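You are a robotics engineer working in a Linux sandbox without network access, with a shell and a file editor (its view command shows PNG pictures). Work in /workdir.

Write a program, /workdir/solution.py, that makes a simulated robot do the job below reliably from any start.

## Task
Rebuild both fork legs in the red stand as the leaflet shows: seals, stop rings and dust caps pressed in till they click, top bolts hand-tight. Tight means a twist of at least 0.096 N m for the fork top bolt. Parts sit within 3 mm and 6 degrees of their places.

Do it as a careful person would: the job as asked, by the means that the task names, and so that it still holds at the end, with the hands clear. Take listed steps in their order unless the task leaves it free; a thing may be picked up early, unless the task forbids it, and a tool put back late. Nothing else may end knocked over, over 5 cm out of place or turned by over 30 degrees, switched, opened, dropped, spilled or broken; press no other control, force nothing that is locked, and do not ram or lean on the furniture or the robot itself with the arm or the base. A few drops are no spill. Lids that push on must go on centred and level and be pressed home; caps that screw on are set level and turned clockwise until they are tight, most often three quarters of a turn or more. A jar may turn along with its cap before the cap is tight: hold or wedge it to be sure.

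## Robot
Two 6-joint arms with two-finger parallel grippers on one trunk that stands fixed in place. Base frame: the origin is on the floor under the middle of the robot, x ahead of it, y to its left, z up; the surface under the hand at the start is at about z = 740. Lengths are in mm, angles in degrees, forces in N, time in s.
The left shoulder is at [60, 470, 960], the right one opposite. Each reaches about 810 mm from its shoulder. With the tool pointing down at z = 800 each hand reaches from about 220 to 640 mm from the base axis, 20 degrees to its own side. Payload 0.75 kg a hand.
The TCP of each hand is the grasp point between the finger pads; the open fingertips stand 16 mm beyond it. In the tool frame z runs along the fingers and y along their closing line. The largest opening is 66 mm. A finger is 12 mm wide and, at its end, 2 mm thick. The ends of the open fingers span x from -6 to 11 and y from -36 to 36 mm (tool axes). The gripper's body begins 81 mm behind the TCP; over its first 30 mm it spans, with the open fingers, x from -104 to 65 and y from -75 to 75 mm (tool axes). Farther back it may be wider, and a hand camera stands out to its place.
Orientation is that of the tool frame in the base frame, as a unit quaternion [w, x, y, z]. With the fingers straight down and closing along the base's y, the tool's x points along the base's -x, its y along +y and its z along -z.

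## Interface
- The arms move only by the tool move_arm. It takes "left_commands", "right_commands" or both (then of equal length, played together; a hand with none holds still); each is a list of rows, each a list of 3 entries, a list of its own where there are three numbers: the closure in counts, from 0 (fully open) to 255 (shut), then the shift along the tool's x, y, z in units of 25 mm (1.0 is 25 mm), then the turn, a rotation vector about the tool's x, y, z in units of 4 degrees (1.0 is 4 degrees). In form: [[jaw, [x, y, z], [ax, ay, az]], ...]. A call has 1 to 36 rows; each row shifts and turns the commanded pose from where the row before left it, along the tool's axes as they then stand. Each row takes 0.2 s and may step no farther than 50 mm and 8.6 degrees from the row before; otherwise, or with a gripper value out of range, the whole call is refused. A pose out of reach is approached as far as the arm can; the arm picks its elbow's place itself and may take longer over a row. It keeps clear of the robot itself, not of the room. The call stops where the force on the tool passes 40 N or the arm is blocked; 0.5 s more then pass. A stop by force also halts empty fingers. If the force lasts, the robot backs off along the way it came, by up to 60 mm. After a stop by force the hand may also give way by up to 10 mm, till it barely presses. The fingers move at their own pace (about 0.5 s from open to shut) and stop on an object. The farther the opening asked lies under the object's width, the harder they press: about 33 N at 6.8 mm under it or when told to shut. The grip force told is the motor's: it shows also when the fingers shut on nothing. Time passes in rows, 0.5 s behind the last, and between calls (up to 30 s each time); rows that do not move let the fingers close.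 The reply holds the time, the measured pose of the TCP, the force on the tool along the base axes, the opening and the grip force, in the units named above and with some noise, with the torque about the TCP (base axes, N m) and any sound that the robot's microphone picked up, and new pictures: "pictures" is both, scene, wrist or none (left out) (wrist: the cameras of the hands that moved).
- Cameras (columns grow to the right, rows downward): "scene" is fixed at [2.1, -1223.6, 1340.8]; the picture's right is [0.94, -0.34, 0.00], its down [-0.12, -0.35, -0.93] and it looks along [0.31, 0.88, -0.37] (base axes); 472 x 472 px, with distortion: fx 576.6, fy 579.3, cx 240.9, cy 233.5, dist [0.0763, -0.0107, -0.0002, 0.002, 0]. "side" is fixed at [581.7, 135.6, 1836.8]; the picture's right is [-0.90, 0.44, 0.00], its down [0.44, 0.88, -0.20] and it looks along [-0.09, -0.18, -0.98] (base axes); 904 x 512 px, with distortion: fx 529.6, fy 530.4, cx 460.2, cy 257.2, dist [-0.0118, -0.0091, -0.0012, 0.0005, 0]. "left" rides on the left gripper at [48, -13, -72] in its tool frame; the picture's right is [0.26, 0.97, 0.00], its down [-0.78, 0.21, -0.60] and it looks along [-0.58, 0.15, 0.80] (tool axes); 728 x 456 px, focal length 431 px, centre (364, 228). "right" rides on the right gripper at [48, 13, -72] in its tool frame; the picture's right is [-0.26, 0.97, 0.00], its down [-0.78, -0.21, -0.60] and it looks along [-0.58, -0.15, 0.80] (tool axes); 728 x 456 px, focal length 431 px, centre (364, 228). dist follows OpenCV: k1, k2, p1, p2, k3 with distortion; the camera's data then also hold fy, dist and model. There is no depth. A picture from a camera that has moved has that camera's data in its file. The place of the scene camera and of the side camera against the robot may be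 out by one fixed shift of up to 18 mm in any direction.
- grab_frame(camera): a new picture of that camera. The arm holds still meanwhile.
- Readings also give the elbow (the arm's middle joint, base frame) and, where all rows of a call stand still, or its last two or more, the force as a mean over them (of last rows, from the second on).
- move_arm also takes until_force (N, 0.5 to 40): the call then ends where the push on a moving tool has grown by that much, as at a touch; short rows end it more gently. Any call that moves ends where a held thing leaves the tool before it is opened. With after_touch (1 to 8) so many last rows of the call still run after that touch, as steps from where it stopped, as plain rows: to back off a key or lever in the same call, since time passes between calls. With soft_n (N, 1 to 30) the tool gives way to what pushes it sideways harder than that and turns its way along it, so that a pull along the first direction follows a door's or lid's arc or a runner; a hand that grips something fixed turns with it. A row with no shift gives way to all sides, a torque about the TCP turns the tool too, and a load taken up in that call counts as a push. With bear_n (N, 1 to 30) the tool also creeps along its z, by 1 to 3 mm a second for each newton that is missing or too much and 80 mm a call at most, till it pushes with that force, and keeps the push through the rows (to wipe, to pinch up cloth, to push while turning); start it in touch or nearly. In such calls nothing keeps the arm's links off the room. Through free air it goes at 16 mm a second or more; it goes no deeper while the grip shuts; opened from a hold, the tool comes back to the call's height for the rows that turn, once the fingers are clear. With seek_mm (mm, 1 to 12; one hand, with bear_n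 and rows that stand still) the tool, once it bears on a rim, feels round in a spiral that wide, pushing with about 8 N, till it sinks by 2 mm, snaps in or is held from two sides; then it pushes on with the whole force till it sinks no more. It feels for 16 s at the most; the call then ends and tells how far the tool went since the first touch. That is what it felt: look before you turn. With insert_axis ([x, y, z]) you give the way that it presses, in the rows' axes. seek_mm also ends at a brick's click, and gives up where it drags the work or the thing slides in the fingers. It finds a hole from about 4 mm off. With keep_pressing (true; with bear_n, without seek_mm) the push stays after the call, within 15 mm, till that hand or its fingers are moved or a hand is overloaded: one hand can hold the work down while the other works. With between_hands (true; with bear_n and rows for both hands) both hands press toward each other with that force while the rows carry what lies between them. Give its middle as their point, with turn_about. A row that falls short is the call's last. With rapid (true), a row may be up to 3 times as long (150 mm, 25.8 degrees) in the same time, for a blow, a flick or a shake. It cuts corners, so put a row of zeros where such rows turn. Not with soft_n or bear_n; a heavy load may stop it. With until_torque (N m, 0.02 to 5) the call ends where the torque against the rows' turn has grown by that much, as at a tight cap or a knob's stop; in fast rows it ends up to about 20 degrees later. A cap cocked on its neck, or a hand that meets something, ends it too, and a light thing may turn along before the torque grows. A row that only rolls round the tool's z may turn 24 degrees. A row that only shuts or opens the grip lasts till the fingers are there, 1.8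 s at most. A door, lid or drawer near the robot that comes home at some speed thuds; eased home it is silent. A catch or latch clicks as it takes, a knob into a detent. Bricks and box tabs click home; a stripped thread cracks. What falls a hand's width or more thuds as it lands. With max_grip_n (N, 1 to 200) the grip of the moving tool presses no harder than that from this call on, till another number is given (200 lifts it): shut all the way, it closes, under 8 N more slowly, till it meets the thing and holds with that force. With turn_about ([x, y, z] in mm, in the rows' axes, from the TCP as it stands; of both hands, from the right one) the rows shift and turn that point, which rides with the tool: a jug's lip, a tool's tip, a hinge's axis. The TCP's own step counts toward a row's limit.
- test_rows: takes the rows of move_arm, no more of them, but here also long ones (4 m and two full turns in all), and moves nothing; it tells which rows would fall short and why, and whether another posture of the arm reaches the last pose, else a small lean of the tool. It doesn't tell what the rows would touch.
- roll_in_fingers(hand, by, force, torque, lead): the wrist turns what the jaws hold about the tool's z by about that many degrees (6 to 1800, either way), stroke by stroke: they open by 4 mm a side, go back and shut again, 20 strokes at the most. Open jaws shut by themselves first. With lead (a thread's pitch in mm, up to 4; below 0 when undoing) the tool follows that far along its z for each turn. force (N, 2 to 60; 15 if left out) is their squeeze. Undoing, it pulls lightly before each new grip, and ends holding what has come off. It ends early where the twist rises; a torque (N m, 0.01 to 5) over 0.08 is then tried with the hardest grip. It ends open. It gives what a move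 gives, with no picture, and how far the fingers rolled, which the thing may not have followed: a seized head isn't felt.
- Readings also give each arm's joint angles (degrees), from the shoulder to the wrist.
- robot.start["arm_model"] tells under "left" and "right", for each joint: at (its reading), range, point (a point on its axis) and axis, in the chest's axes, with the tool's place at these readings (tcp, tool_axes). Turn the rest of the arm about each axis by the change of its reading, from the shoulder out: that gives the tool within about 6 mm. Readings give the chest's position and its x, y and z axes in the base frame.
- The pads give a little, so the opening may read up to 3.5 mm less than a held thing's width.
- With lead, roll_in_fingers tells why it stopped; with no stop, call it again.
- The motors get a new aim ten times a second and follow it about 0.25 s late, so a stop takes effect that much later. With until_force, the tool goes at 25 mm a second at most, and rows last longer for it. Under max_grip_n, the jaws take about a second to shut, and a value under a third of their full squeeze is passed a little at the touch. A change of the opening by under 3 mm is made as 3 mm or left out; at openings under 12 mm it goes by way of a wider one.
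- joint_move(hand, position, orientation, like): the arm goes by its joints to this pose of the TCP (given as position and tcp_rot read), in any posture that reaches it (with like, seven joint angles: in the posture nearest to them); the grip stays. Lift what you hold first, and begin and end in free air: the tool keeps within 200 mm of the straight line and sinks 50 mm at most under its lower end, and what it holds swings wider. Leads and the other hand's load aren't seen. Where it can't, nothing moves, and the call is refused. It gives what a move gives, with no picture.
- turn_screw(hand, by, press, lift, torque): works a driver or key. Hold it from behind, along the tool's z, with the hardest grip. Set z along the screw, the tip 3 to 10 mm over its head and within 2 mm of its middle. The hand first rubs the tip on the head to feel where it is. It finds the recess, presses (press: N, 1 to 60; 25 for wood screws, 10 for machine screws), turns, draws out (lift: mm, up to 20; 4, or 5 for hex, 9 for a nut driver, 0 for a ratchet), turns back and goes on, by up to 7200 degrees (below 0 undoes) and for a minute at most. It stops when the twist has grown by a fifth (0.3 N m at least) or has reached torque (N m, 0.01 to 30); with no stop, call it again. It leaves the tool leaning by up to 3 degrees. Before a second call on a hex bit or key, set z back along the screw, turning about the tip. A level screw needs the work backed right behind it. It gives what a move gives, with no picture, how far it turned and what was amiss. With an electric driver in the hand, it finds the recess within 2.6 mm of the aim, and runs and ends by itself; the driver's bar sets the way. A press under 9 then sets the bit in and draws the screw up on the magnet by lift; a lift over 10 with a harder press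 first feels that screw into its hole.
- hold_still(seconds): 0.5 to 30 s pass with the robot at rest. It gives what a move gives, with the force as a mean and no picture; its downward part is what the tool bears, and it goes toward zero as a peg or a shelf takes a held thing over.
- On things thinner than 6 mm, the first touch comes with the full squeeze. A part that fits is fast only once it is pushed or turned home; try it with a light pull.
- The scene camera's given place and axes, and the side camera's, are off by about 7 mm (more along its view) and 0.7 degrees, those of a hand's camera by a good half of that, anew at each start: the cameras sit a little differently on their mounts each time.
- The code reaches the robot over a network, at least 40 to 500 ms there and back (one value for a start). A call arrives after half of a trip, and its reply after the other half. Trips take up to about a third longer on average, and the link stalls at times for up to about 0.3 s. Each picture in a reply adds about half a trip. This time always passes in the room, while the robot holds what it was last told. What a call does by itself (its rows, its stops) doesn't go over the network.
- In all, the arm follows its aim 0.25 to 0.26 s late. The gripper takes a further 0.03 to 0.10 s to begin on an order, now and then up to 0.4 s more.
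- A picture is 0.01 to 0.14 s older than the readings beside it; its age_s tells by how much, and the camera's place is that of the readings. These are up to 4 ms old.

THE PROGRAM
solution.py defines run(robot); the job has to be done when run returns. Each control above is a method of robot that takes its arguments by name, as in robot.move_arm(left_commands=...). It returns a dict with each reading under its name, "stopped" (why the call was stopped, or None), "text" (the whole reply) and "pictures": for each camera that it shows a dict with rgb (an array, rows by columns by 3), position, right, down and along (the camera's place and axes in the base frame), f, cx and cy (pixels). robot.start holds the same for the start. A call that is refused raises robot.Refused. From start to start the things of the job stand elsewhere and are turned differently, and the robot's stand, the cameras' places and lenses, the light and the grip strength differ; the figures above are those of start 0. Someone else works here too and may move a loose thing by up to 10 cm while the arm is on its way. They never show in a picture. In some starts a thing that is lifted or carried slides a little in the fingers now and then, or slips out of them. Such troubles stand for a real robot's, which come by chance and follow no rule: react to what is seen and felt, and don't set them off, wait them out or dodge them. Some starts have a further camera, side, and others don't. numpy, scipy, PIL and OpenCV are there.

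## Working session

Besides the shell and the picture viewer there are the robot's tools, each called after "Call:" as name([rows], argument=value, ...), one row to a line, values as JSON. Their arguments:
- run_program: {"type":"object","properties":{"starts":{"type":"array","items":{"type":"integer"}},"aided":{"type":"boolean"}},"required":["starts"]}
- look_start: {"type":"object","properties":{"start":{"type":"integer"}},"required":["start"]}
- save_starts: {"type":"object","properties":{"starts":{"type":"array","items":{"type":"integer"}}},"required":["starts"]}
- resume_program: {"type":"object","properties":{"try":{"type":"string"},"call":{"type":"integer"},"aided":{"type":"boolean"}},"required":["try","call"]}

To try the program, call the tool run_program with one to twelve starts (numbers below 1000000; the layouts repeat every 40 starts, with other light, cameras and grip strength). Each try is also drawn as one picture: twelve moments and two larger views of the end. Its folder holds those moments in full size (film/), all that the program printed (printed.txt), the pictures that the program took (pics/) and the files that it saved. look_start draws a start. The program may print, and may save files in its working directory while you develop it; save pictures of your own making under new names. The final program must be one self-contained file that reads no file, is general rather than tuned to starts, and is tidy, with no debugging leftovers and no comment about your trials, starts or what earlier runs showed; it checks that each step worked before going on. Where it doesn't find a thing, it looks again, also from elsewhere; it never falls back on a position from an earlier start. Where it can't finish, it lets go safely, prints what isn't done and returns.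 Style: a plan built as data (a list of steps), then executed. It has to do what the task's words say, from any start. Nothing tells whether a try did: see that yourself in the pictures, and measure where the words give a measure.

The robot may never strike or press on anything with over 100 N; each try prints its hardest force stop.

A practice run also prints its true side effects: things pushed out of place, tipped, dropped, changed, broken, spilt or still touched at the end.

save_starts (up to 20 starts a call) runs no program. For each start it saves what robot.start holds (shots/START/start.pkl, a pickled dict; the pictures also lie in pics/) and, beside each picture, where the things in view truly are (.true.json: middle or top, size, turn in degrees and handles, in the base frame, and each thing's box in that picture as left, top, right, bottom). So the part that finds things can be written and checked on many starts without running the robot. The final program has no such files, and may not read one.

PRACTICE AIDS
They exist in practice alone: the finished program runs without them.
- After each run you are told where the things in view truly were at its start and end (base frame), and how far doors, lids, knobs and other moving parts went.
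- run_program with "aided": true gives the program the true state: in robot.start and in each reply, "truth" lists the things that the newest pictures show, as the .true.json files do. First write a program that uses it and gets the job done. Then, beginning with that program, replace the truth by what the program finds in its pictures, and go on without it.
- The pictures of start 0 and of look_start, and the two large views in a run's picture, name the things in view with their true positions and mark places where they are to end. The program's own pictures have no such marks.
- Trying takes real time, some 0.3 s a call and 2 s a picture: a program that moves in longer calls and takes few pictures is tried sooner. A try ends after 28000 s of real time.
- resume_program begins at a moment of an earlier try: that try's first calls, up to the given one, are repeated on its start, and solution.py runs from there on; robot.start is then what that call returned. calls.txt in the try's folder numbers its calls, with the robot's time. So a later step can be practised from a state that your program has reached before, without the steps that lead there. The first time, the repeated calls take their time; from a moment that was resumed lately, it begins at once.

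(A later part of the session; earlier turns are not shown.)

```bash
cd /workdir; cat src/78_screwing.py src/80_plan.py src/20_world.py src/15_shapes.py
```

```text
# ---------------------------------------------------------------------------------------------------- screwing

BOLT_SEATED = 1067.5
HAND_TIGHT = 0.15
HEADINGS = np.arange(-180, 180, 3)
# The lengths of a stroke to choose from, each with its cost.
STROKES = ((114, 0), (60, 3), (48, 12), (30, 25))


def heading_of(pose):
    return np.degrees(np.arctan2(pose[1, 2], pose[0, 2]))


class Mechanic(Fitter):
    """Screws the top bolt in by strokes of the whole arm round the bolt, while the other hand holds the tube."""

    def swing(self, arm, poses):
        """Turns the gripped bolt through the poses. Tells whether the twist has stopped it."""
        stopped = arm.follow(arm.joints_for(poses), touching=True, until_torque=HAND_TIGHT)
        if stopped and "torque" not in stopped:
            raise Trouble("the %s arm was %s" % (arm.hand, stopped))
        return bool(stopped)

    def start_thread(self, arm):
        """Gives the bolt its first turn before the fingers leave it, so that the thread takes it level."""
        bolt = self.over(arm, -7.5) @ arm.held.pose
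        poses = turned_about(bolt, -np.arange(0, 61, 5)) @ inverse(arm.held.pose)
        q = arm.joints_for(poses)
        free = np.isfinite(pose_costs(arm, [shifted(poses, Z * 8)], arm.gap, fingers=-3)) & (arm.apart(q, arm.other.q) > 12)
        count = np.argmin(np.r_[free & (np.abs(np.diff(q, axis=0, prepend=q[:1])).max(1) < 25), False])
        if count > 1:
            self.swing(arm, poses[:count])

    def plan_strokes(self, arm):
        """The helper's pose on the tube, and the grasp and the range of headings for the strokes."""
        helper, leg = arm.other, LEG[arm.hand]
        ways = list(itertools.product(range(54, 91, 6), (0, 180), (992, 1004, 1016)))
        grasps = np.array([grasp(tilt, roll, height, 7) for tilt, roll, height in ways])
        holds = (turned_about(frame(leg), HEADINGS[::2])[None] @ grasps[:, None]).reshape(-1, 4, 4)
        hold_costs = pose_costs(helper, [holds, self.before(holds)], 46, fingers=0)
        ways = list(itertools.product(range(55, 80, 6), (0, 180)))
        grasps = np.array([grasp(tilt, roll, 3, 1) for tilt, roll in ways])
        poses = turned_about(frame(leg + Z * 1070), HEADINGS)[None] @ grasps[:, None]
        q = arm.joints_for(poses)
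        costs = pose_costs(arm, [poses, shifted(poses, Z * 28)], 32, [(arm.hand, "tube")],
                           given=np.array([[(tilt - 55) / 8 + 3 * (roll == 180)] for tilt, roll in ways]))
        usable, best = np.isfinite(costs) & (np.abs(np.gradient(q, axis=1)).max(-1) < 12), (np.inf,)
        for k in np.argsort(hold_costs)[:min(40, np.isfinite(hold_costs).sum()) * usable.any()]:
            free = usable.copy()
            free[usable] = arm.apart(q[usable], helper.joints_for(holds[k])) > 12
            for span, cost in STROKES:
                worst = maximum_filter1d(np.where(free, costs, np.inf), span // 3 + 1, mode="constant", cval=np.inf)
                way, middle = np.unravel_index(worst.argmin(), worst.shape)
                best = min(best, (hold_costs[k] + worst.min() + cost, holds[k], grasps[way], HEADINGS[middle] + span / 2,
                                  HEADINGS[middle] - span / 2), key=lambda plan: plan[0])
        if np.isinf(best[0]):
            raise Trouble("the hands find no way to hold the tube and turn the bolt")
        return best[1:]

    def hold_tube(self, helper, hold):
        self.unanchor(helper)
        helper.jaw = jaw_for(46)
        helper.travel(helper.joints_for(self.before(hold)))
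        anchor(self.look(helper)[0], SHAPES["capped leg"], frame(LEG[helper.other.hand]))
        helper.glide(hold)
        helper.settle(hold, PINCH[:3, 3], 0.8, 2.0, 5, height=2.0)
        helper.set_gap(0, 2, max_grip_n=200)
        if abs(helper.gap - 25.3) > 3:
            raise Trouble("the %s hand has not got hold of the tube" % helper.hand)

    def measure_bolt(self, arm, bolt):
        """The bolt's pose on the tube, from a fresh look."""
        views, mouth = self.look(arm), mouth_of(arm.hand, "bolt")
        anchor(views[0], *mouth, [(SHAPES["bolt"], bolt)])
        fits = [fit_body(views, SHAPES["bolt"], start, [0.5, 0.5, 1.2, 0.3, 0.3, 14], others=[mouth])
                for start in turned_about(bolt, (0, 30))]
        pose, share, _ = max(fits, key=lambda fit: fit[1])
        if share < 0.35:
            self.doubt(arm.hand, "bolt", "the bolt is not seen on the tube")
        pose = fit_together(views, mouth, SHAPES["bolt"], pose, [0.3, 0.3, 0.7, 0.2, 0.2, 4], frame(pose[:3, 3]))
        return frame(LEG[arm.hand] + Z * pose[2, 3], about(2, np.degrees(np.arctan2(pose[1, 0], pose[0, 0]))))

    def screw_tight(self, hand, kind):
        arm, helper = self.arms[hand], self.arms[hand].other
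        hold, way, high, low = self.plan_strokes(arm)
        flats = 60 * max(1, round((high - low) / 60))
        lead, pinch = min(flats - (high - low), 12), carry(inverse(way), Z * 7)

        def around(headings, height):
            return turned_about(frame(LEG[hand] + Z * height), headings) @ way

        self.park(arm)
        self.hold_tube(helper, hold)
        bolt = frame(LEG[hand] + Z * SEATS[kind].height)
        arm.jaw = jaw_for(33)
        arm.travel(arm.joints_for(around(high, bolt[2, 3] + 24)))
        bolt = self.measure_bolt(arm, bolt)
        arm.glide(around(high, bolt[2, 3] + 1), 5)
        stops, past_seat, turned = 0, 0.0, 0.0
        while stops < 2 and past_seat < 720:
            if turned > 3400:
                raise Trouble("the bolt does not go down")
            bolt = self.measure_bolt(arm, bolt)
            height, seated = bolt[2, 3], bolt[2, 3] < BOLT_SEATED + 0.7
            start = min(high, high + lead - (high + lead + 8 - np.degrees(np.arctan2(bolt[1, 0], bolt[0, 0]))) % 60 + 8)
            start = max(start, low + 12)
            arm.glide(around(start, height + 0.5))
            arm.settle(around(start, height + 0.3), pinch, 0.9, 2.5, 3)
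            arm.set_gap(0, 2, max_grip_n=200)
            if not 16.5 < arm.gap < 23.5:
                raise Trouble("the fingers have missed the bolt's head")
            tight = self.swing(arm, around(np.linspace(start, low, int((start - low) / (3 if seated else 7)) + 2)[1:], height - 1))
            end = heading_of(arm.pose)
            stops, turned = (stops + tight) * seated, turned + max(start - end, 30)
            past_seat += (start - end) * (height < BOLT_SEATED + 0.2)
            bolt = frame(LEG[hand] + Z * height, about(2, end))
            arm.set_gap(33, 1)
            arm.follow(arm.joints_for(around(np.linspace(end, high, int(abs(high - end) / 7) + 3)[1:], height + 1)))
        arm.glide(shifted(arm.pose, Z * 28), 7)
        self.park(arm)
        helper.set_gap(46, 2)
        helper.glide(self.before(helper.pose), 10, touching=True)
# ---------------------------------------------------------------------------------------------------- the plan

@dataclass(frozen=True)
class Step:
    leg: str
    kind: str
    actions: tuple
    words: str


LEAFLET = (
    ("washer", (Mechanic.put_in,), "washer into the mouth"),
    ("seal", (Mechanic.put_in, Mechanic.drive_home), "oil seal pressed till it clicks"),
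    ("ring", (Mechanic.put_in, Mechanic.drive_home), "stop ring pressed till it clicks"),
    ("tube", (Mechanic.put_in,), "tube in, gold end down"),
    ("cap", (Mechanic.put_in, Mechanic.press_cap), "dust cap over the tube and pressed home"),
    ("damper", (Mechanic.put_in,), "damper into the tube, head up"),
    ("spring", (Mechanic.put_in,), "spring into the tube"),
    ("spacer", (Mechanic.put_in,), "spacer onto the spring"),
    ("bolt", (Mechanic.put_in, Mechanic.screw_tight), "top bolt hand-tight"),
)
TRIES, TRY_WITH_NEW_SURVEY = 9, 4


def make_plan(mechanic):
    """Both legs in the leaflet's order, first the one that lies farther from the arm that helps with it."""
    legs = sorted(HANDS, key=lambda hand: -norm((LEG[hand] - mechanic.arms[hand].other.base)[:2]))
    return [Step(leg, kind, actions, "%s leg, %s" % (leg, words)) for leg in legs for kind, actions, words in LEAFLET]


def recover(mechanic):
    """Brings both hands into free air after a trouble, and finds what has been lost."""
    for arm in mechanic.arms.values():
        arm.claims = []
        if arm.held and norm((carry(arm.pose, mechanic.tip(arm)) - LEG[arm.hand])[:2]) < 15:
            mechanic.lift_out(arm, 25)
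        elif arm.held and arm.clearance(arm.q)[0] < TRAVEL_ROOM:
            arm.glide(shifted(arm.pose, Z * 30), 6, touching=True)
        elif arm.clearance(arm.q)[0] < TRAVEL_ROOM:
            arm.set_gap(min(FULL_GAP, max(arm.gap + 10, 34)), 2)
            arm.clear_off()
    for arm in mechanic.arms.values():
        if arm.lost:
            mechanic.trace(arm)


def attempt(mechanic, words, actions, *arguments):
    """Carries some actions out, and tries again after a trouble. Tells whether they are done."""
    for count in range(TRIES):
        try:
            if count:
                recover(mechanic)
            if count == TRY_WITH_NEW_SURVEY and arguments:
                empty_hands(mechanic)
                mechanic.take_stock()
            for action in actions:
                action(mechanic, *arguments)
            return True
        except Trouble as trouble:
            print("%s: %s" % (words, trouble))
    return False


def empty_hands(mechanic):
    recover(mechanic)
    for arm in mechanic.arms.values():
        if arm.held:
            mechanic.put_aside(arm)


def park_arms(mechanic):
    for arm in mechanic.arms.values():
        mechanic.park(arm)


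def run(robot):
    mechanic = Mechanic(robot)
    ready = attempt(mechanic, "finding the parts", (Mechanic.take_stock,))
    undone = []
    for step in make_plan(mechanic):
        if not ready or any(other.leg == step.leg for other in undone):
            undone.append(step)
        elif not attempt(mechanic, step.words, step.actions, step.leg, step.kind):
            undone.append(step)
            attempt(mechanic, "letting go", (empty_hands,))
    attempt(mechanic, "taking the hands away", (park_arms,))
    for step in undone:
        print("not done:", step.words)
# ---------------------------------------------------------------------------------------------------- the kit

TABLE, TRAY, RIM, TUBE_TOP = 740.0, 749.0, 961.0, 1066.0
TRAY_LOW, TRAY_HIGH = np.array([290.0, -380]), np.array([600.0, 380])
LEG = {hand: np.array([465.0, 60 * SIDE[hand], 0]) for hand in HANDS}
HOLDERS = {"washer": (327, 135, 763.6), "ring": (327, 270, 763.6), "damper": (394, 180, 761), "spring": (504, 200, 764),
           "tube": (564, 225.5, 768)}
DRIVER_HOME = np.array([335.0, 0, 779])

# Boxes as (least x, most x, least y, most y, top); those of the second list stand on both sides of the stand.
BOXES = [(150, 1300, -1000, 1000, TABLE), (290, 600, -380, 380, TRAY), (400, 530, -100, 100, 761),
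         (440, 490, -98, 98, 800), (420, 510, -78, 78, 915),
         (622, 900, -700, -45, 780), (640, 900, -700, -45, 840), (667, 900, -700, -45, 900), (695, 900, -700, -45, 1015)]
PAIRED_BOXES = [(290, 600, 380, 390, 767), (382, 406, 139, 151, 758), (382, 406, 194, 206, 758), (490, 518, 154, 166, 760),
                (490, 518, 234, 246, 760), (547, 581, 129, 141, 763), (547, 581, 309, 321, 763)]
BOXES += PAIRED_BOXES + [(x0, x1, -y1, -y0, top) for x0, x1, y0, y1, top in PAIRED_BOXES]


def floor_at(xy):
    return np.where(np.all((xy[..., :2] > TRAY_LOW) & (xy[..., :2] < TRAY_HIGH), -1), TRAY, TABLE)


def holder_pose(kind, hand):
    """Where the kit keeps a part: rings flat on their posts, rods level with their tops pointing outward."""
    return frame(np.multiply(HOLDERS[kind], [1, SIDE[hand], 1]), about(0, 0 if kind in ("washer", "ring") else -90 * SIDE[hand]))


@dataclass(eq=False)
class Part:
    kind: str
    pose: np.ndarray

    @property
    def shape(self):
        return SHAPES[self.kind]

    @property
    def place(self):
        return self.pose[:3, 3]


class Room:
    """What the arms have to keep clear of: boxes, upright columns and the loose parts.

    homes are the poses at which parts are kept or were put down, as long as none has been lifted from there.
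    """
    FAR = 110.0

    def __init__(self):
        self.parts = []
        self.homes = [Part("driver", frame(DRIVER_HOME))]
        self.homes += [Part(kind, holder_pose(kind, hand)) for kind in HOLDERS for hand in HANDS]
        self.columns = {(hand, "leg"): (LEG[hand], 24, RIM) for hand in HANDS}
        self.columns.update({(hand, kind): (holder_pose(kind, hand)[:3, 3], SHAPES[kind].radius - 1, 762)
                             for hand in HANDS for kind in ("washer", "ring")})
        self.put_robot(np.zeros(3))

    def put_robot(self, origin):
        self.boxes = BOXES + [(origin[0] - 300, origin[0] + 187, origin[1] - 640, origin[1] + 640, 835)]
        self.columns.update({(hand, "foot"): (origin + SHOULDER[hand], 110, 910) for hand in HANDS})

    def distance(self, points, skip=()):
        """Distance of each point from the nearest thing, up to FAR."""
        flat = points.reshape(-1, 3).astype(np.float32)
        order = np.argsort(flat[:, 2])
        x, y, z = flat[order].T.copy()
        nearest = np.full(len(z), self.FAR, np.float32)

        def meet(count, *gaps):
            outside = np.sqrt(sum(np.maximum(gap, 0) ** 2 for gap in gaps))
            nearest[:count] = np.minimum(nearest[:count], outside + np.minimum(np.maximum.reduce(gaps), 0))

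        for x0, x1, y0, y1, top in self.boxes:
            n = np.searchsorted(z, top + self.FAR)
            meet(n, np.maximum(x0 - x[:n], x[:n] - x1), np.maximum(y0 - y[:n], y[:n] - y1), z[:n] - top)
        for name, (centre, radius, top) in self.columns.items():
            n = np.searchsorted(z, top + self.FAR) * (name not in skip)
            meet(n, np.hypot(x[:n] - centre[0], y[:n] - centre[1]) - radius, z[:n] - top)
        for part in self.parts:
            n = np.searchsorted(z, part.place[2] + 30 + self.FAR) * (part not in skip)
            local = carry(inverse(part.pose), flat[order[:n]])
            meet(n, norm(local[:, :2]) - part.shape.radius, np.abs(local[:, 2]) - part.shape.top)
        result = np.empty_like(nearest)
        result[order] = nearest
        return result.reshape(points.shape[:-1])
# ---------------------------------------------------------------------------------------------------- turned shapes

def line_points(a, b, spacing):
    a, b = np.asarray(a, float), np.asarray(b, float)
    count = max(2, int(norm(b - a) / spacing))
    return a + (b - a) * ((np.arange(count) + 0.5) / count)[:, None], np.tile(unit(b - a), (count, 1))


def joined(pieces):
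    return np.vstack([p for p, _ in pieces]), np.vstack([t for _, t in pieces])


class Shape:
    """A body of revolution about z. Its profile lists (radius, height, whether that circle shows as an edge)."""
    CELL = 0.2
    round_up_to = np.inf

    def __init__(self, *profile, pitch=0.0):
        self.profile, self.pitch = np.array(profile, float), pitch
        self.radius, self.bottom, self.top = self.profile[:, 0].max(), self.profile[:, 1].min(), self.profile[:, 1].max()
        self.length = self.top - self.bottom
        self.spacing = max(1.2, self.length / 60)
        corners = np.rint((self.profile[:, :2] - [0, self.bottom]) / self.CELL).astype(np.int32) + [0, 4]
        solid = np.zeros((corners[:, 1].max() + 5, corners[:, 0].max() + 5), np.uint8)
        self.solid = cv2.erode(cv2.fillPoly(solid, [corners], 1), np.ones((5, 5), np.uint8)) > 0

    def hit(self, eye, points):
        """The height at which the line from the eye to each point meets the body first, or nan. All in the body's frame."""
        way = eye - points
        square, mixed = (way[:, :2] ** 2).sum(1) + 1e-9, (way[:, :2] * points[:, :2]).sum(1)
        root = np.sqrt(np.maximum(mixed ** 2 - square * ((points[:, :2] ** 2).sum(1) - self.radius ** 2), 0))
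        ends = np.sort((np.array([self.bottom, self.top]) - points[:, 2:]) / (way[:, 2:] + 1e-9), 1)
        enter = np.maximum(np.maximum((-mixed - root) / square, ends[:, 0]), 0)
        leave = np.minimum(np.minimum((root - mixed) / square, ends[:, 1]), 1)
        near = leave > enter
        t = enter[near, None] + (leave - enter)[near, None] * np.linspace(1, 0.01, 28) ** 1.5
        p = points[near, None] + t[..., None] * way[near, None]
        rows = np.clip(np.rint((p[..., 2] - self.bottom) / self.CELL).astype(int) + 4, 0, len(self.solid) - 1)
        columns = np.minimum(np.rint(norm(p[..., :2]) / self.CELL).astype(int), self.solid.shape[1] - 1)
        inside = self.solid[rows, columns]
        heights = np.full(len(points), np.nan)
        heights[near] = np.where(inside.any(1), p[np.arange(len(p)), inside.argmax(1), 2], np.nan)
        return heights

    def hides(self, eye, points):
        return np.isfinite(self.hit(eye, points))

    def edges(self, eye):
        """Points and tangents of the circles and outlines that the body itself does not hide from the eye."""
        pieces = []
        for (r, z, shown), (next_r, next_z, _) in zip(self.profile, np.roll(self.profile, -1, 0)):
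            if shown:
                points = circle(r, z, 64)
                pieces.append((points, np.cross(Z, points) / r))
            if next_z - z > 1.6 and r > 0 and z < self.round_up_to:
                cosine = (r + (next_r - r) / (next_z - z) * (eye[2] - z)) / (norm(eye[:2]) + 1e-9)
                for side in (-1, 1) if abs(cosine) < 0.97 else ():
                    out = about(2, side * np.degrees(np.arccos(cosine))) @ unit(eye * [1, 1, 0])
                    pieces.append(line_points(r * out + Z * z, next_r * out + Z * next_z, self.spacing))
        points, tangents = joined(pieces)
        clear = ~self.hides(eye, points)
        return points[clear], tangents[clear]


class HexHeaded(Shape):
    """A turned shape with a chamfered hexagon on top, one corner of it along x."""
    round_up_to, CORNER, CHAMFER, TOP_CORNER = 1.0, 11.2, 1.0, 10.3

    def edges(self, eye):
        foot, shoulder = circle(self.CORNER, 1.5, 6), circle(self.CORNER, self.top - self.CHAMFER, 6)
        top = circle(self.TOP_CORNER, self.top, 6)
        facing = ((eye - foot) * (foot + np.roll(foot, -1, 0)) * [1, 1, 0]).sum(1) > 0
        lines = [(top[k - 1], top[k]) for k in range(6)] + [(shoulder[k - 1], shoulder[k]) for k in range(6)]
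        lines += [(foot[k - 1], foot[k]) for k in range(6) if facing[k - 1]]
        lines += [(foot[k], shoulder[k]) for k in range(6) if facing[k] or facing[k - 1]]
        points, tangents = joined([line_points(a, b, self.spacing) for a, b in lines])
        clear = ~self.hides(eye, points)
        return joined([super().edges(eye), (points[clear], tangents[clear])])


SHAPES = {
    "leg": Shape((13.3, 900, 0), (19, 900, 0), (19, 918, 0), (24, 935, 1), (24, 960.2, 1), (23.3, 961, 0),
                 (20, 961, 1), (19, 959.5, 0), (19, 939.5, 0), (13.3, 939.5, 0)),
    "tube top": Shape((11.05, 1036, 0), (13, 1036, 0), (13, 1065.3, 1), (12.2, 1066, 0), (11.05, 1066, 1)),
    "capped leg": Shape((0, 918, 0), (19, 918, 0), (24, 935, 1), (24, 960.2, 1), (22.5, 962.5, 0), (22.5, 968.3, 1),
                        (16, 973.5, 1), (13, 973.5, 0), (13, 1030, 0), (0, 1030, 0)),
    "driver": Shape((0, -30, 0), (17.7, -30, 1), (17.7, 18, 0), (21, 18, 1), (21, 28.5, 1), (19.25, 30, 1), (0, 30, 0)),
    "washer": Shape((13.9, -0.8, 0), (18, -0.8, 0), (18, 0.8, 1), (13.9, 0.8, 1)),
    "seal": Shape((13.4, -5, 1), (18.5, -5, 1), (18.5, 5, 1), (14.45, 5, 1), (13.4, 3, 0)),
    "ring": Shape((16.9, -0.6, 0), (17.95, -0.6, 0), (17.95, 0, 1), (16.9, 0, 1)),
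    "tube": Shape((11, -130, 0), (12.2, -129.6, 1), (13, -128.8, 0), (13.05, -126.3, 1), (13.05, -111, 1), (13, -111, 0),
                  (13, 129.3, 1), (12.2, 130, 0), (11.05, 130, 1)),
    "cap": Shape((13.5, -8.5, 1), (17.6, -8.5, 1), (18.3, -7.5, 0), (18.3, -2.5, 0), (22.5, -2.5, 1), (22.5, 3.3, 1),
                 (16, 8.5, 1), (13.5, 8.5, 1)),
    "damper": Shape((0, -50, 0), (6.1, -50, 1), (6.1, 38, 0), (10.2, 38, 1), (10.3, 41.5, 1), (10.3, 46.5, 1),
                    (10, 50, 1), (0, 50, 0)),
    "spring": Shape((6.8, -59.4, 0), (8.5, -60, 1), (9, -59, 0), (9, 59.2, 1), (8.5, 60, 0), (6.8, 59.4, 1), pitch=7.5),
    "spacer": Shape((7.2, -13, 1), (10, -13, 1), (10, 13, 1), (7.1, 13, 1)),
    "bolt": HexHeaded((0, -12.5, 0), (9.6, -12.5, 1), (10.42, -11.7, 0), (10.42, -1.2, 0), (13, -1.2, 1), (13, 0.9, 1),
                      (12.3, 1.5, 0), (9.9, 1.5, 0), (9.9, 11.5, 0), (9.0, 12.5, 0), (0, 12.5, 0)),
}
```

```bash
cd /workdir; cat src/55_looking.py src/60_parts.py; cat exp/devlog.py
```

```text
# ---------------------------------------------------------------------------------------------------- looking

PARKED = np.array([0.0, -25, 95, 0, 75, 0])
KIT_GUESS = np.array([60.0, -20, 0])
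AIMING_PIXEL = np.array([0.0, -0.24, 1])
VIEW_AXES = leaning(*np.array(list(itertools.product(range(0, 360, 12), range(4, 100, 8), range(0, 360, 45)))).T)
# Near views that teach an arm its errors where it will work: (x, y, z) on its own side, distance, dip.
NEAR_VIEWS = (((465, 60, 950), 140, 45), ((330, 135, 760), 170, 50), ((465, 60, 950), 230, 60),
              ((540, 110, 760), 200, 45), ((465, 60, 950), 170, 20))


def past_the_legs(eyes, points):
    """For each eye and point, whether the line between them clears both legs."""
    way = eyes[:, None] - points
    clear = np.ones(way.shape[:2], bool)
    for leg in LEG.values():
        reach = np.clip((RIM - points[:, 2]) / np.maximum(way[..., 2], 1), 0, 1)
        t = np.clip(((leg - points)[:, :2] * way[..., :2]).sum(-1) / ((way[..., :2] ** 2).sum(-1) + 1), 0, reach)
        clear &= norm((points + t[..., None] * way - leg)[..., :2]) > 42
    return clear


def open_floor(points):
    """Whether a part could lie at each point: on the table, neither in the stand nor under the leaflet."""
    x, y = points[..., 0], points[..., 1]
    return (x > 244) & ((np.abs(x - 455) > 60) | (np.abs(y) > 80)) & ((x < 632) | (y > -50) | (y < -700))


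def floor_cells(low, high):
    """Places on the table where a part could lie, on a grid."""
    cells = np.stack(np.meshgrid(np.arange(low[0], high[0] + 1, 20), np.arange(low[1], high[1] + 1, 20), [755]), -1)
    cells = cells.reshape(-1, 3).astype(float)
    return cells[open_floor(cells) & ((np.abs(cells[:, 0] - 465) > 55) | (np.abs(cells[:, 1]) > 100))]


class Crew:
    """Both arms with their cameras."""

    def __init__(self, robot):
        self.robot, self.room = robot, Room()
        self.arms = {hand: Arm(robot, hand, self.room) for hand in HANDS}
        self.calibrations, self.outlook, self.surveyed = {}, {}, set()
        for hand, other in zip(HANDS, HANDS[::-1]):
            self.arms[hand].other = self.arms[other]
            self.calibrations[hand] = Calibration(self.arms[hand], KIT_GUESS)
        self.room.put_robot(-KIT_GUESS)
        for hand, arm in self.arms.items():
            self.outlook[hand] = cv2.erode(View(arm, robot.start["pictures"][hand]).open_mask(), np.ones((61, 61)),
                                           borderValue=0)

    def look(self, *arms):
        reply = arms[0].send(pictures="wrist", **{arm.hand + "_commands": [[arm.jaw, [0] * 3, [0] * 3]] for arm in arms})
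        return [View(arm, reply["pictures"][arm.hand]) for arm in arms]

    def unanchor(self, arm):
        """Forgets the corrections that held only for the place where the arm has worked last."""
        self.calibrations[arm.hand].restart()

    def park(self, arm):
        self.unanchor(arm)
        if np.abs(arm.q - PARKED).max() > 8:
            arm.travel(PARKED)

    def covers(self, arm, cameras, points):
        """For each camera pose and point, whether a part there would be seen whole and near enough."""
        seen = carry(inverse(cameras), points)
        pixels = [364, 228] + 431 * seen[..., :2] / np.maximum(seen[..., 2:], 1)
        steep = unit(cameras[:, None, :3, 3] - points)[..., 2] > 0.6
        return ((sample(self.outlook[arm.hand], pixels) > 0.5) & steep & (norm(seen) < 460)
                & past_the_legs(cameras[:, :3, 3], points))

    def vantages(self, arm, target, distances, dip, judge=None, room=20.0):
        """A few postures, the best first, from which the arm's camera looks down on a target. judge(q, cameras) adds costs."""
        axes = VIEW_AXES @ arm.mount[:3, :3]
        sight, given = axes @ unit(AIMING_PIXEL), []
        for distance in distances:
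            cameras = frame(target - distance * sight, axes)
            q = arm.joints_for(cameras @ inverse(arm.mount))
            cost = (0.3 * posture_cost(q) + ((np.degrees(np.arcsin(-sight[:, 2])) - dip) / 10) ** 2
                    + np.abs(q - arm.q).sum(1) / 400 + arm.dislike(q) + np.where(q[:, 2] < 48, np.inf, 0))
            ways = np.argsort(cost)[:min(400, np.isfinite(cost).sum())]
            if judge and len(ways):
                ways = ways[np.argsort(cost[ways] + judge(q[ways], cameras[ways]))]
            for some in np.array_split(ways, 8):
                for posture in q[some[arm.clearance(q[some]) > room]] if len(some) else ():
                    if len(given) < 3 and all(np.abs(posture - other).max() > 25 for other in given):
                        given.append(posture)
                        yield posture

    def face(self, arm, *arguments, **options):
        """Takes the empty hand to a vantage. Tells whether there is one."""
        arm.jaw = 0
        return arm.travel_to_any(self.vantages(arm, *arguments, **options))

    def sameness(self, arm, q):
        """A cost for postures like those from which the arm has seen the kit already."""
        known = [view.q for view in self.calibrations[arm.hand].views] or [PARKED]
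        return -np.minimum(np.abs(q[:, None] - np.array(known))[..., 3:].sum(-1).min(1) / 50, 2.5)

    def sweep(self, arm, cells, distance=320.0):
        """Gives one view after another till all the cells have been seen."""
        while len(cells) > 2:
            crowd = (norm(cells[:, None] - cells) < 110).sum(1)
            target = cells[crowd.argmax()]
            if self.face(arm, target, [distance], 72, lambda q, cameras: self.sameness(arm, q)
                         - 9 * self.covers(arm, cameras, cells).sum(1) / crowd.max(), room=35):
                view, = self.look(arm)
                yield view
                cells = cells[~self.covers(arm, view.camera[None], cells)[0]]
            cells = cells[norm(cells - target) > 45]

    def find_kit(self, arm):
        """Looks from high up till the kit is found, and tells the other arm, too, where it stands."""
        calibration = self.calibrations[arm.hand]
        for x, y, dip in ((450, 60, 65), (400, 150, 60), (500, 0, 55), (400, -50, 55), (520, 180, 65)):
            if (self.face(arm, np.array([x, y * SIDE[arm.hand], 760]), [440], dip, room=55)
                    and calibration.add(self.look(arm)[0], 40 if self.surveyed else 160)):
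                if arm.other.hand not in self.surveyed:
                    self.calibrations[arm.other.hand] = Calibration(arm.other, -calibration.x[6:9])
                self.room.put_robot(calibration.x[6:9])
                return
        raise Trouble("the %s hand's camera does not find the tray" % arm.hand)

    def survey(self, arm):
        """Looks over the arm's half of the table and learns the arm's errors on the way. Gives the views."""
        calibration, side, views = self.calibrations[arm.hand], SIDE[arm.hand], []
        self.park(arm.other)
        self.unanchor(arm)
        self.find_kit(arm)
        for view in self.sweep(arm, floor_cells((260, -40), (660, 500)) * [1, side, 1]):
            views.append(view)
            calibration.add(view, 15)
        for target, distance, dip in NEAR_VIEWS:
            if self.face(arm, np.multiply(target, [1, side, 1]), [distance], dip, lambda q, _: self.sameness(arm, q), 30):
                calibration.add(self.look(arm)[0], 5)
        if len(calibration.views) < 5 or not calibration.refine():
            raise Trouble("the %s hand's views of the tray do not agree" % arm.hand)
        for view in views:
            view.camera = calibration.camera(calibration.x, view)
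        self.surveyed.add(arm.hand)
        return views
# ---------------------------------------------------------------------------------------------------- finding parts

DARK, PALE, GOLD, BLUE = range(4)
TRAY_COLOUR, WOOD_COLOUR = np.array([0.865, 1.0, 0.985]), np.array([0.99, 0.9, 0.74])
# A part's main paint and, for parts of two paints, the other one with the height under which it shows.
COATS = {"washer": (GOLD,), "seal": (DARK,), "ring": (PALE,), "driver": (BLUE,), "tube": (PALE, GOLD, -111),
         "cap": (DARK,), "damper": (PALE,), "spring": (DARK,), "spacer": (PALE,), "bolt": (GOLD, PALE, -1.2)}
OUTLINES = dict(SHAPES, ring=Shape((16.2, -1.4, 0), (18.6, -1.4, 0), (18.6, 0.6, 0), (16.2, 0.6, 0)))
LYING_SLOPE = {"tube": 0, "damper": 2.7, "spring": 0, "spacer": 0, "bolt": -13, "driver": 3.9}
MAP_CELL = 1.5


def ramp(value, zero, one):
    return np.clip((value - zero) / (one - zero), 0, 1)


def paints_of(view):
    """How dark, pale, golden and blue each pixel is. Tray and table give the light's colour and strength."""
    if view.paints is None:
        cells = floor_cells((260, -500), (610, 500))
        cells[:, 2] = floor_at(cells[:, :2])
        cells = cells[view.shows(cells, STAND + LEGS, 3)]
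        rgb = cv2.GaussianBlur(view.rgb.astype(np.float32), (0, 0), 0.6)
        light = np.full(3, 140.0)
        if len(cells) > 8:
            light = np.median(sample(rgb, view.project(cells)) / np.where(cells[:, 2:] == TRAY, TRAY_COLOUR, WOOD_COLOUR), 0)
        r, g, b = cv2.split(rgb / light.astype(np.float32))
        value, warmth, green = (r + g + b) / 3, (r - b) / (r + b + 0.1), (g - r) / (g + r + 0.1)
        grey = ramp(np.abs(warmth + 0.01), 0.13, 0.08)
        view.paints = packed(np.dstack([
            ramp(value, 0.62, 0.5) * ramp(np.abs(warmth + 0.03), 0.16, 0.1),
            ramp(value, 0.5, 0.62) * grey * np.maximum(ramp(green, 0.055, 0.03), ramp(value, 1.3, 1.5)),
            np.maximum(ramp(warmth, 0.22, 0.3), ramp(g - b, 0.27, 0.37)) * ramp(green, -0.3, -0.22),
            ramp(warmth, -0.18, -0.28)]), np.uint8)
    return view.paints


def likeness(views, kind, pose, others=()):
    """How well a part at this pose and the patches of its paints cover each other (0 to 1)."""
    shape, (paint, *lower) = OUTLINES[kind], COATS[kind]
    count = np.arange(900)
    around = np.sqrt(count * 0.7548777 % 1)[:, None] * (shape.radius + 4) * about(2, count * 137.50776)[:, :, 0]
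    local = around + Z * (shape.bottom - 3 + (shape.length + 6) * (count * 0.5698403 % 1))[:, None]
    points, both, either = carry(pose, local), 0.0, 1e-6
    for view in views:
        clear = view.shows(points, others, 1.5)
        if clear.mean() > 0.08:
            eye = carry(inverse(pose), view.camera[:3, 3])
            heights = shape.hit(eye, local[clear] + 400 * unit(local[clear] - eye))
            seen, inside = sample(paints_of(view), view.project(points[clear])), np.isfinite(heights)
            right = np.where(heights < lower[1], seen[:, lower[0]], seen[:, paint]) if lower else seen[:, paint]
            weight = 1 / norm(eye)
            both += weight * right[inside].sum()
            either += weight * (inside.sum() + seen[~inside, paint].sum())
    return both / either


def attitudes(kind):
    """The poses in which a part can rest on a level floor at the origin."""
    shape, poses = SHAPES[kind], []
    if shape.length < 70:
        poses.append(frame(-Z * shape.bottom))
        if not HANDLING[kind].either_end:
            poses.append(frame(Z * shape.top, about(0, 180)))
    if kind in LYING_SLOPE:
        step = np.clip(700 / shape.length, 4, 22.5)
        yaws = np.arange(0, 180 if HANDLING[kind].either_end else 360, step)
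        poses += list(frame(Z * 0.9 * shape.radius, about(2, yaws) @ about(1, 90 - LYING_SLOPE[kind])))
    return poses


def footprint(kind, pose):
    """A pattern that answers to a part's main paint as seen from above, with none of that paint round it."""
    shape, (_, *lower) = OUTLINES[kind], COATS[kind]
    reach = np.abs(pose[:2, 2]) * shape.length / 2 + shape.radius + 6
    grid = np.stack(np.meshgrid(*[MAP_CELL * np.arange(-int(r / MAP_CELL), int(r / MAP_CELL) + 1) for r in reach], [-50],
                                indexing="ij"), -1)[:, :, 0]
    heights = shape.hit(carry(inverse(pose), Z * 1e4), carry(inverse(pose), grid.reshape(-1, 3))).reshape(grid.shape[:2])
    inside = (heights >= (lower[1] if lower else -np.inf)).astype(np.float32)
    around = cv2.dilate(inside, cv2.getStructuringElement(cv2.MORPH_ELLIPSE, (7, 7))) - inside
    return inside / (inside.sum() + 1e-6) - 0.8 * around / (around.sum() + 1e-6)


def rough_places(views, kind, low, high):
    """Poses at which the pictures, laid onto the floor, show a patch like the part."""
    poses, total, count = attitudes(kind), 0.0, 0.05
    for view in views:
        points, values, seen = floor_picture(view, paints_of(view)[..., COATS[kind][0]], low, high, MAP_CELL,
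                                             min(pose[2, 3] for pose in poses) + 2 * (kind == "bolt"))
        way = view.camera[:3, 3] - points
        weight = seen * ramp(unit(way)[..., 2], 0.3, 0.8) * (300 / np.maximum(norm(way), 200)) ** 2
        total, count = total + weight * values, count + weight
    scores = np.array([cv2.filter2D((total / count).astype(np.float32), -1, footprint(kind, pose)) for pose in poses])
    best = scores.max(0) * open_floor(points)
    peaks = np.argwhere((best == cv2.dilate(best, np.ones((15, 15)))) & (best > 0.2))
    for i, j in peaks[np.argsort(-best[tuple(peaks.T)])][:10]:
        window = np.s_[max(i - 6, 0):i + 7, max(j - 6, 0):j + 7]
        spots = points[window].reshape(-1, 3)[scores[(slice(None),) + window].reshape(len(poses), -1).argmax(1)]
        yield [shifted(pose, np.r_[spot[:2], floor_at(spot[:2])]) for pose, spot in zip(poses, spots)]


def over_the_edge(kind, pose):
    """The pose itself and, near the tray's front or back edge, the poses of a part that hangs over it."""
    poses = [pose]
    for edge, side in ((TRAY_LOW[0], -1), (TRAY_HIGH[0], 1)):
        if abs(pose[0, 3] - edge) < SHAPES[kind].radius + 8 and SHAPES[kind].length < 70:
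            middle = np.r_[pose[:2, 3], pose[2, 3] - floor_at(pose[:2, 3]) + TABLE + 5]
            poses += [frame(middle, about(1, side * tilt) @ pose[:3, :3]) for tilt in (16, 30)]
    return poses


def best_views(views, pose, others, count=3):
    """The nearest few views that show a place."""
    points = pose[:3, 3] + circle(14, 3, 8)
    worth = np.array([view.shows(points, others).mean() / norm(view.camera[:3, 3] - pose[:3, 3]) for view in views])
    return [views[k] for k in np.argsort(-worth)[:count] if worth[k] > 1 / 900]


def refit(views, kind, pose, others, shift=3.0, tilt=4.0, reaches=(12, 4, 2)):
    """Fits a resting part to the views. Gives the part and how sure it is (0 to 1)."""
    shape = SHAPES[kind]
    spin = 25 if kind == "bolt" else 0.01
    lean = np.full(2, tilt * min(1.0, 40 / shape.length))
    spread = np.r_[np.maximum(shift * norm(pose[:2, :3].T), 0.6 + tilt / 4), lean, spin]
    pose, share, count = fit_body(views, shape, pose, spread, pivot=pose, others=others, reaches=reaches)
    return Part(kind, pose), (0.65 * likeness(views, kind, pose, others) + 0.35 * share) * (count > 15)


def taken(place, known):
    """Whether a known part lies at a place, as seen from above."""
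    for part in known:
        along = np.clip((place - part.place) @ part.pose[:3, 2], part.shape.bottom, part.shape.top)
        if norm((carry(part.pose, Z * along) - place)[:2]) < part.shape.radius + 2:
            return True
    return False


def bodies_near(place, parts):
    return STAND + LEGS + [(part.shape, part.pose) for part in parts if norm(part.place - place) < 100 + part.shape.top]


def spot(views, kind, low, high, known):
    """The parts of a kind that the views may show between two corners, but for the known ones, each with its sureness."""
    found = []
    for poses in rough_places(views, kind, low, high):
        if taken(poses[0][:3, 3], known):
            continue
        others = bodies_near(poses[0][:3, 3], known)
        near = best_views(views, poses[0], others)
        poses = [variant for pose in poses for variant in over_the_edge(kind, pose)]
        alike = np.array([likeness(near, kind, pose, others) + 0.03 * (pose[2, 2] > 0.5) for pose in poses])
        fits = [refit(near, kind, poses[k], others) for k in np.argsort(-alike)[:4] if alike[k] > max(0.3, alike.max() - 0.15)]
        found += sorted(fits, key=lambda fit: -fit[1] - 0.06 * (fit[0].pose[2, 2] > 0.5))[:1]
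    return found


# ---- dev wrapper: logging, checkpoints, resume
import pickle,time,os,functools,traceback,copy,io
np.set_printoptions(precision=2,suppress=True,linewidth=200)
LOG=open('log.txt','w'); STATE=dict(n=0,t=0,views=0,depth=0,truth=None); RECORD=open('record.pkl','wb'); T0=time.time()
def log(*a): print('%4d %6.0f'%(STATE['n'],STATE['t']),'  '*STATE['depth'],*a,file=LOG,flush=True)
class Spy:
    def __init__(s,robot): s.robot=robot; s.start=robot.start; s.Refused=robot.Refused
    def move_arm(s,**kw):
        r=s.robot.move_arm(**kw); STATE['n']+=1; STATE['t']=r['time_s']
        if r.get('truth'): STATE['truth']=r['truth']['things'] if isinstance(r['truth'],dict) else r['truth']
        extra=[l for l in r['text'].split('\n') if not l.startswith(('left_','right_','time_s','chest','left joints','right joints','truth','stops so far'))]
        STATE['last']={k:v for k,v in r.items() if 'torque' in k}
        if extra: log('!!',' | '.join(extra)[:200])
        if STATE['t']>CAP: log('TIME CAP'); raise Finished
        return r
def brief(x):
    if isinstance(x,Arm): return x.hand
    if isinstance(x,View): return 'v%d'%x.id
    if isinstance(x,Part): return '%s@%s'%(x.kind,brief(x.pose))
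    if isinstance(x,Shape): return next((k for k,v in SHAPES.items() if v is x),'shape')
    if isinstance(x,Pick): return 'cost %.1f gap %.0f'%(x.cost,x.gap)+('' if x.grasp is None else ' tilt %.0f roll %d'%(angle_between(x.grasp[:3,2],-Z),180*(x.grasp[2,0]>0)))
    if isinstance(x,np.ndarray):
        if x.shape==(4,4): return '%s^%s'%(x[:3,3].round(1).tolist(),(x[:3,2]*57.3).round(1).tolist())
        return str(x.round(1).tolist()) if x.size<7 else '..'
    if isinstance(x,(float,np.floating)): return '%.2f'%x
    if isinstance(x,(list,tuple)): return '('+' '.join(brief(y) for y in x)+')' if len(x)<5 else '..'
    return str(x)[:24]
def truth_of(kind,place):
    T=[(np.array(t['centre'])-STATE.get('kit',0),t) for t in STATE['truth'] or [] if kind in t['name'].split()]
    if not T: return ''
    c,t=min(T,key=lambda t:norm(t[0]-place)); return 'TRUE %s tilt %s yaw %s'%(c.tolist(),t['tilt'],t['yaw']) if norm(c-place)<40 else 'TRUE far'
def arm_state(a):
    s='| q %s gap %.1f/%.1f F %s'%(a.q.round().astype(int).tolist(),a.gap,a.grip_force,np.round(a.force).astype(int).tolist())
    if a.held: p=a.pose@a.held.pose; s+=' held %s'%brief(p)
    return s
def wrap(owner,name,args=slice(1,None),enter=False,after=None):
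    f=owner[name] if isinstance(owner,dict) else getattr(owner,name)
    @functools.wraps(f)
    def g(*a,**k):
        if STATE.get('quiet'): return f(*a,**k)
        head=name+' '+' '.join(brief(x) for x in a[args]); n=STATE['n']
        if enter: log('>',head)
        STATE['depth']+=enter
        try: r=f(*a,**k)
        finally: STATE['depth']-=enter
        if not enter or r is not None or after: log('<' if enter else '',name if enter else head,'->',brief(r),after(a,r,n) if after else '')
        return r
    owner.__setitem__(name,g) if isinstance(owner,dict) else setattr(owner,name,g)
_init=View.__init__
def init(s,arm,p):
    _init(s,arm,p); s.id=STATE['views']; STATE['views']+=1
    pickle.dump(dict(id=s.id,n=STATE['n'],hand=arm.hand,q=s.q,gap=s.gap,other_q=s.other_q,other_gap=s.other_gap,camera=s.camera,mount=getattr(arm,'mount'),other_tool=arm.other.pose,
        held=arm.held and (arm.held.kind,arm.held.pose.copy()),truth=STATE['truth'],kit=STATE.get('kit'),png=cv2.imencode('.webp',s.rgb,[cv2.IMWRITE_WEBP_QUALITY,97])[1]),RECORD); RECORD.flush()
View.__init__=init
G=globals()
wrap(Arm,'travel',slice(0,1),after=lambda a,r,n:arm_state(a[0])+' miss %s'%(a[0].q-a[1]).round(1).tolist())
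wrap(Arm,'glide',slice(0,1),after=lambda a,r,n:'miss %s '%brief(a[0].pose[:3,3]-a[1][:3,3])+arm_state(a[0]))
wrap(Arm,'settle',slice(0,1),after=lambda a,r,n:'%d calls, miss %s'%(STATE['n']-n,brief(a[0].miss(a[1],a[2],a[0].above(a[1],a[2])>2)[:3]))+' above %.1f'%a[0].above(a[1],a[2]))
wrap(Arm,'set_gap',slice(0,2),after=lambda a,r,n:'gap %.1f force %.1f'%(a[0].gap,a[0].grip_force))
wrap(Arm,'dip',slice(2,3),after=lambda a,r,n:'point %s '%brief(carry(a[0].pose,a[1]))+arm_state(a[0]))
_follow=Arm.follow; NUDGES=open('nudges.pkl','wb')
def follow(s,path,touching=False,**k):
    d=dict(n=STATE['n'],hand=s.hand,q0=s.q.copy(),goal=path[-1].copy(),prev=(path[-2] if len(path)>1 else s.q).copy(),rows=len(path),sag=s.sag.copy(),slack=s.slack.copy(),heading=s.heading.copy(),aim0=np.copy(s.aim),touching=touching,held=s.held and s.held.kind)
    try: return _follow(s,path,touching,**k)
    finally: d.update(q1=s.q.copy(),force=s.force); pickle.dump(d,NUDGES); NUDGES.flush()
Arm.follow=follow
_push=Arm.push
def push(s,point,forces):
    play=s.play; seen=[]
    def spy(*a,**k):
        r=play(*a,**k); seen.append('%s z%.1f'%(np.round(s.force).astype(int).tolist(),carry(s.pose,point)[2])); return r
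    s.play=spy
    try: _push(s,point,forces)
    finally: del s.play; log('push',*seen)
Arm.push=push
_fit=fit_body
def fit_body(views,shape,pose,*a,**k):
    r=_fit(views,shape,pose,*a,**k)
    if not STATE.get('quiet'): log('   fit',brief(views),brief(shape),'moved',brief(r[0][:3,3]-pose[:3,3]),'turn %.1f'%norm(turn_vector(r[0][:3,:3]@pose[:3,:3].T)),'share %.2f'%r[1],r[2])
    return r
wrap(G,'refit',slice(0,2),after=lambda a,r,n:truth_of(a[1],r[0].place))
wrap(G,'plan_pick',slice(0,2))
_spot=spot
def spot(views,kind,*a):
    STATE['quiet']=True
    try: r=_spot(views,kind,*a)
    finally: STATE['quiet']=False
    log('spot',kind,len(views),[brief(x) for x in r if x[1]>.4]); return r
def held_truth(a,r,n):
    arm=a[1][0] if isinstance(a[1],list) else a[1]
    if not arm.held: return ''
    p=arm.pose@arm.held.pose; return 'held %s tip %s %s bases %s'%(brief(p),brief(carry(p,Z*arm.held.shape.bottom)),truth_of(arm.held.kind,p[:3,3]),' '.join(brief(x.base-SHOULDER[x.hand]-a[0].calibrations[x.hand].x[6:9]) for x in (arm,arm.other)))
wrap(Mechanic,'gauge',slice(1,2),True,held_truth); wrap(Mechanic,'find_in_hand',slice(1,2),False,held_truth)
for name in 'search take set_down relay bring_over centre enter lead_in inspect trace find_cap start_thread hold_tube tamp take_stock press_cap'.split(): wrap(Mechanic,name,slice(1,3),True)
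for name in 'plan_strokes'.split(): wrap(Mechanic,name,slice(1,3))
wrap(Mechanic,'measure_bolt',slice(1,2),after=lambda a,r,n:'yaw %.0f '%np.degrees(np.arctan2(r[1,0],r[0,0]))+truth_of('bolt',r[:3,3]))
wrap(Mechanic,'swing',slice(1,2),after=lambda a,r,n:'heading %.0f gap %.1f tq %s helper gap %.1f'%(heading_of(a[1].pose),a[1].gap,STATE['last'][a[1].hand+'_torque'],a[1].other.gap))
wrap(G,'recover',slice(0,0),True)
_print=print
def print(*a,**k):
    _print(*a,**k)
    if 'file' not in k: log('PRINT',*a)
class Saver(pickle.Pickler):
    def persistent_id(s,o):
        if isinstance(o,Spy): return 'robot'
        if isinstance(o,type) and o.__name__ in G and G[o.__name__] is o and o.__module__==Arm.__module__: return 'class '+o.__name__
        if isinstance(o,View): return 'none'
def checkpoint(m,index):
    Saver(open('state%d.pkl'%index,'wb')).dump((m,STATE)); log('CHECKPOINT',index,'call',STATE['n'],'real %.0f cpu %.0f'%(time.time()-T0,time.process_time()))
_attempt=attempt; _make_plan=make_plan; _Mechanic=Mechanic
class Finished(BaseException): pass
def attempt(m,words,actions,*step):
    if not step: return True if RESUME and 'finding' in words else _attempt(m,words,actions)
    index=STATE['plan'].index(step)
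    if index<FIRST or step[1] in SKIP: return True
    checkpoint(m,index)
    if index>LAST: raise Finished
    log('STEP',index,*step); r=_attempt(m,words,actions,*step); log('DONE' if r else 'FAILED',index,*step); return r
def make_plan(m):
    plan=_make_plan(m); STATE['plan']=[(s.leg,s.kind) for s in plan]
    for h,c in m.calibrations.items(): log('calibration',h,c.x)
    log('parts',*[brief(p) for p in m.room.parts if p.kind not in HOLDERS],{k:m.missing(k) for k in STOCK if m.missing(k)}); return plan
_run=run
def run(robot):
    spy=Spy(robot)
    if robot.start.get('truth'):
        T=robot.start['truth']; T=T['things'] if isinstance(T,dict) else T
        for t in T:
            if t['name']=='chrome fork tube' and t['centre'][2]<775 and not RESUME: STATE['kit']=np.array(t['centre'])-[564,225 if t['centre'][1]>0 else -225,768]
    if RESUME:
        class Loader(pickle.Unpickler):
            def persistent_load(s,i): return spy if i=='robot' else None if i=='none' else G[i[6:]]
        m,st=Loader(open('/workdir/runs/%s/state%d.pkl'%(RESUME,FIRST),'rb')).load(); STATE.update(st)
        for c in m.calibrations.values(): c.views=[]
        G['Mechanic']=lambda r:m
    try: _run(spy)
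    except Finished: pass
    except BaseException: log(traceback.format_exc()); raise
    log('END real %.0f cpu %.0f'%(time.time()-T0,time.process_time()))
```

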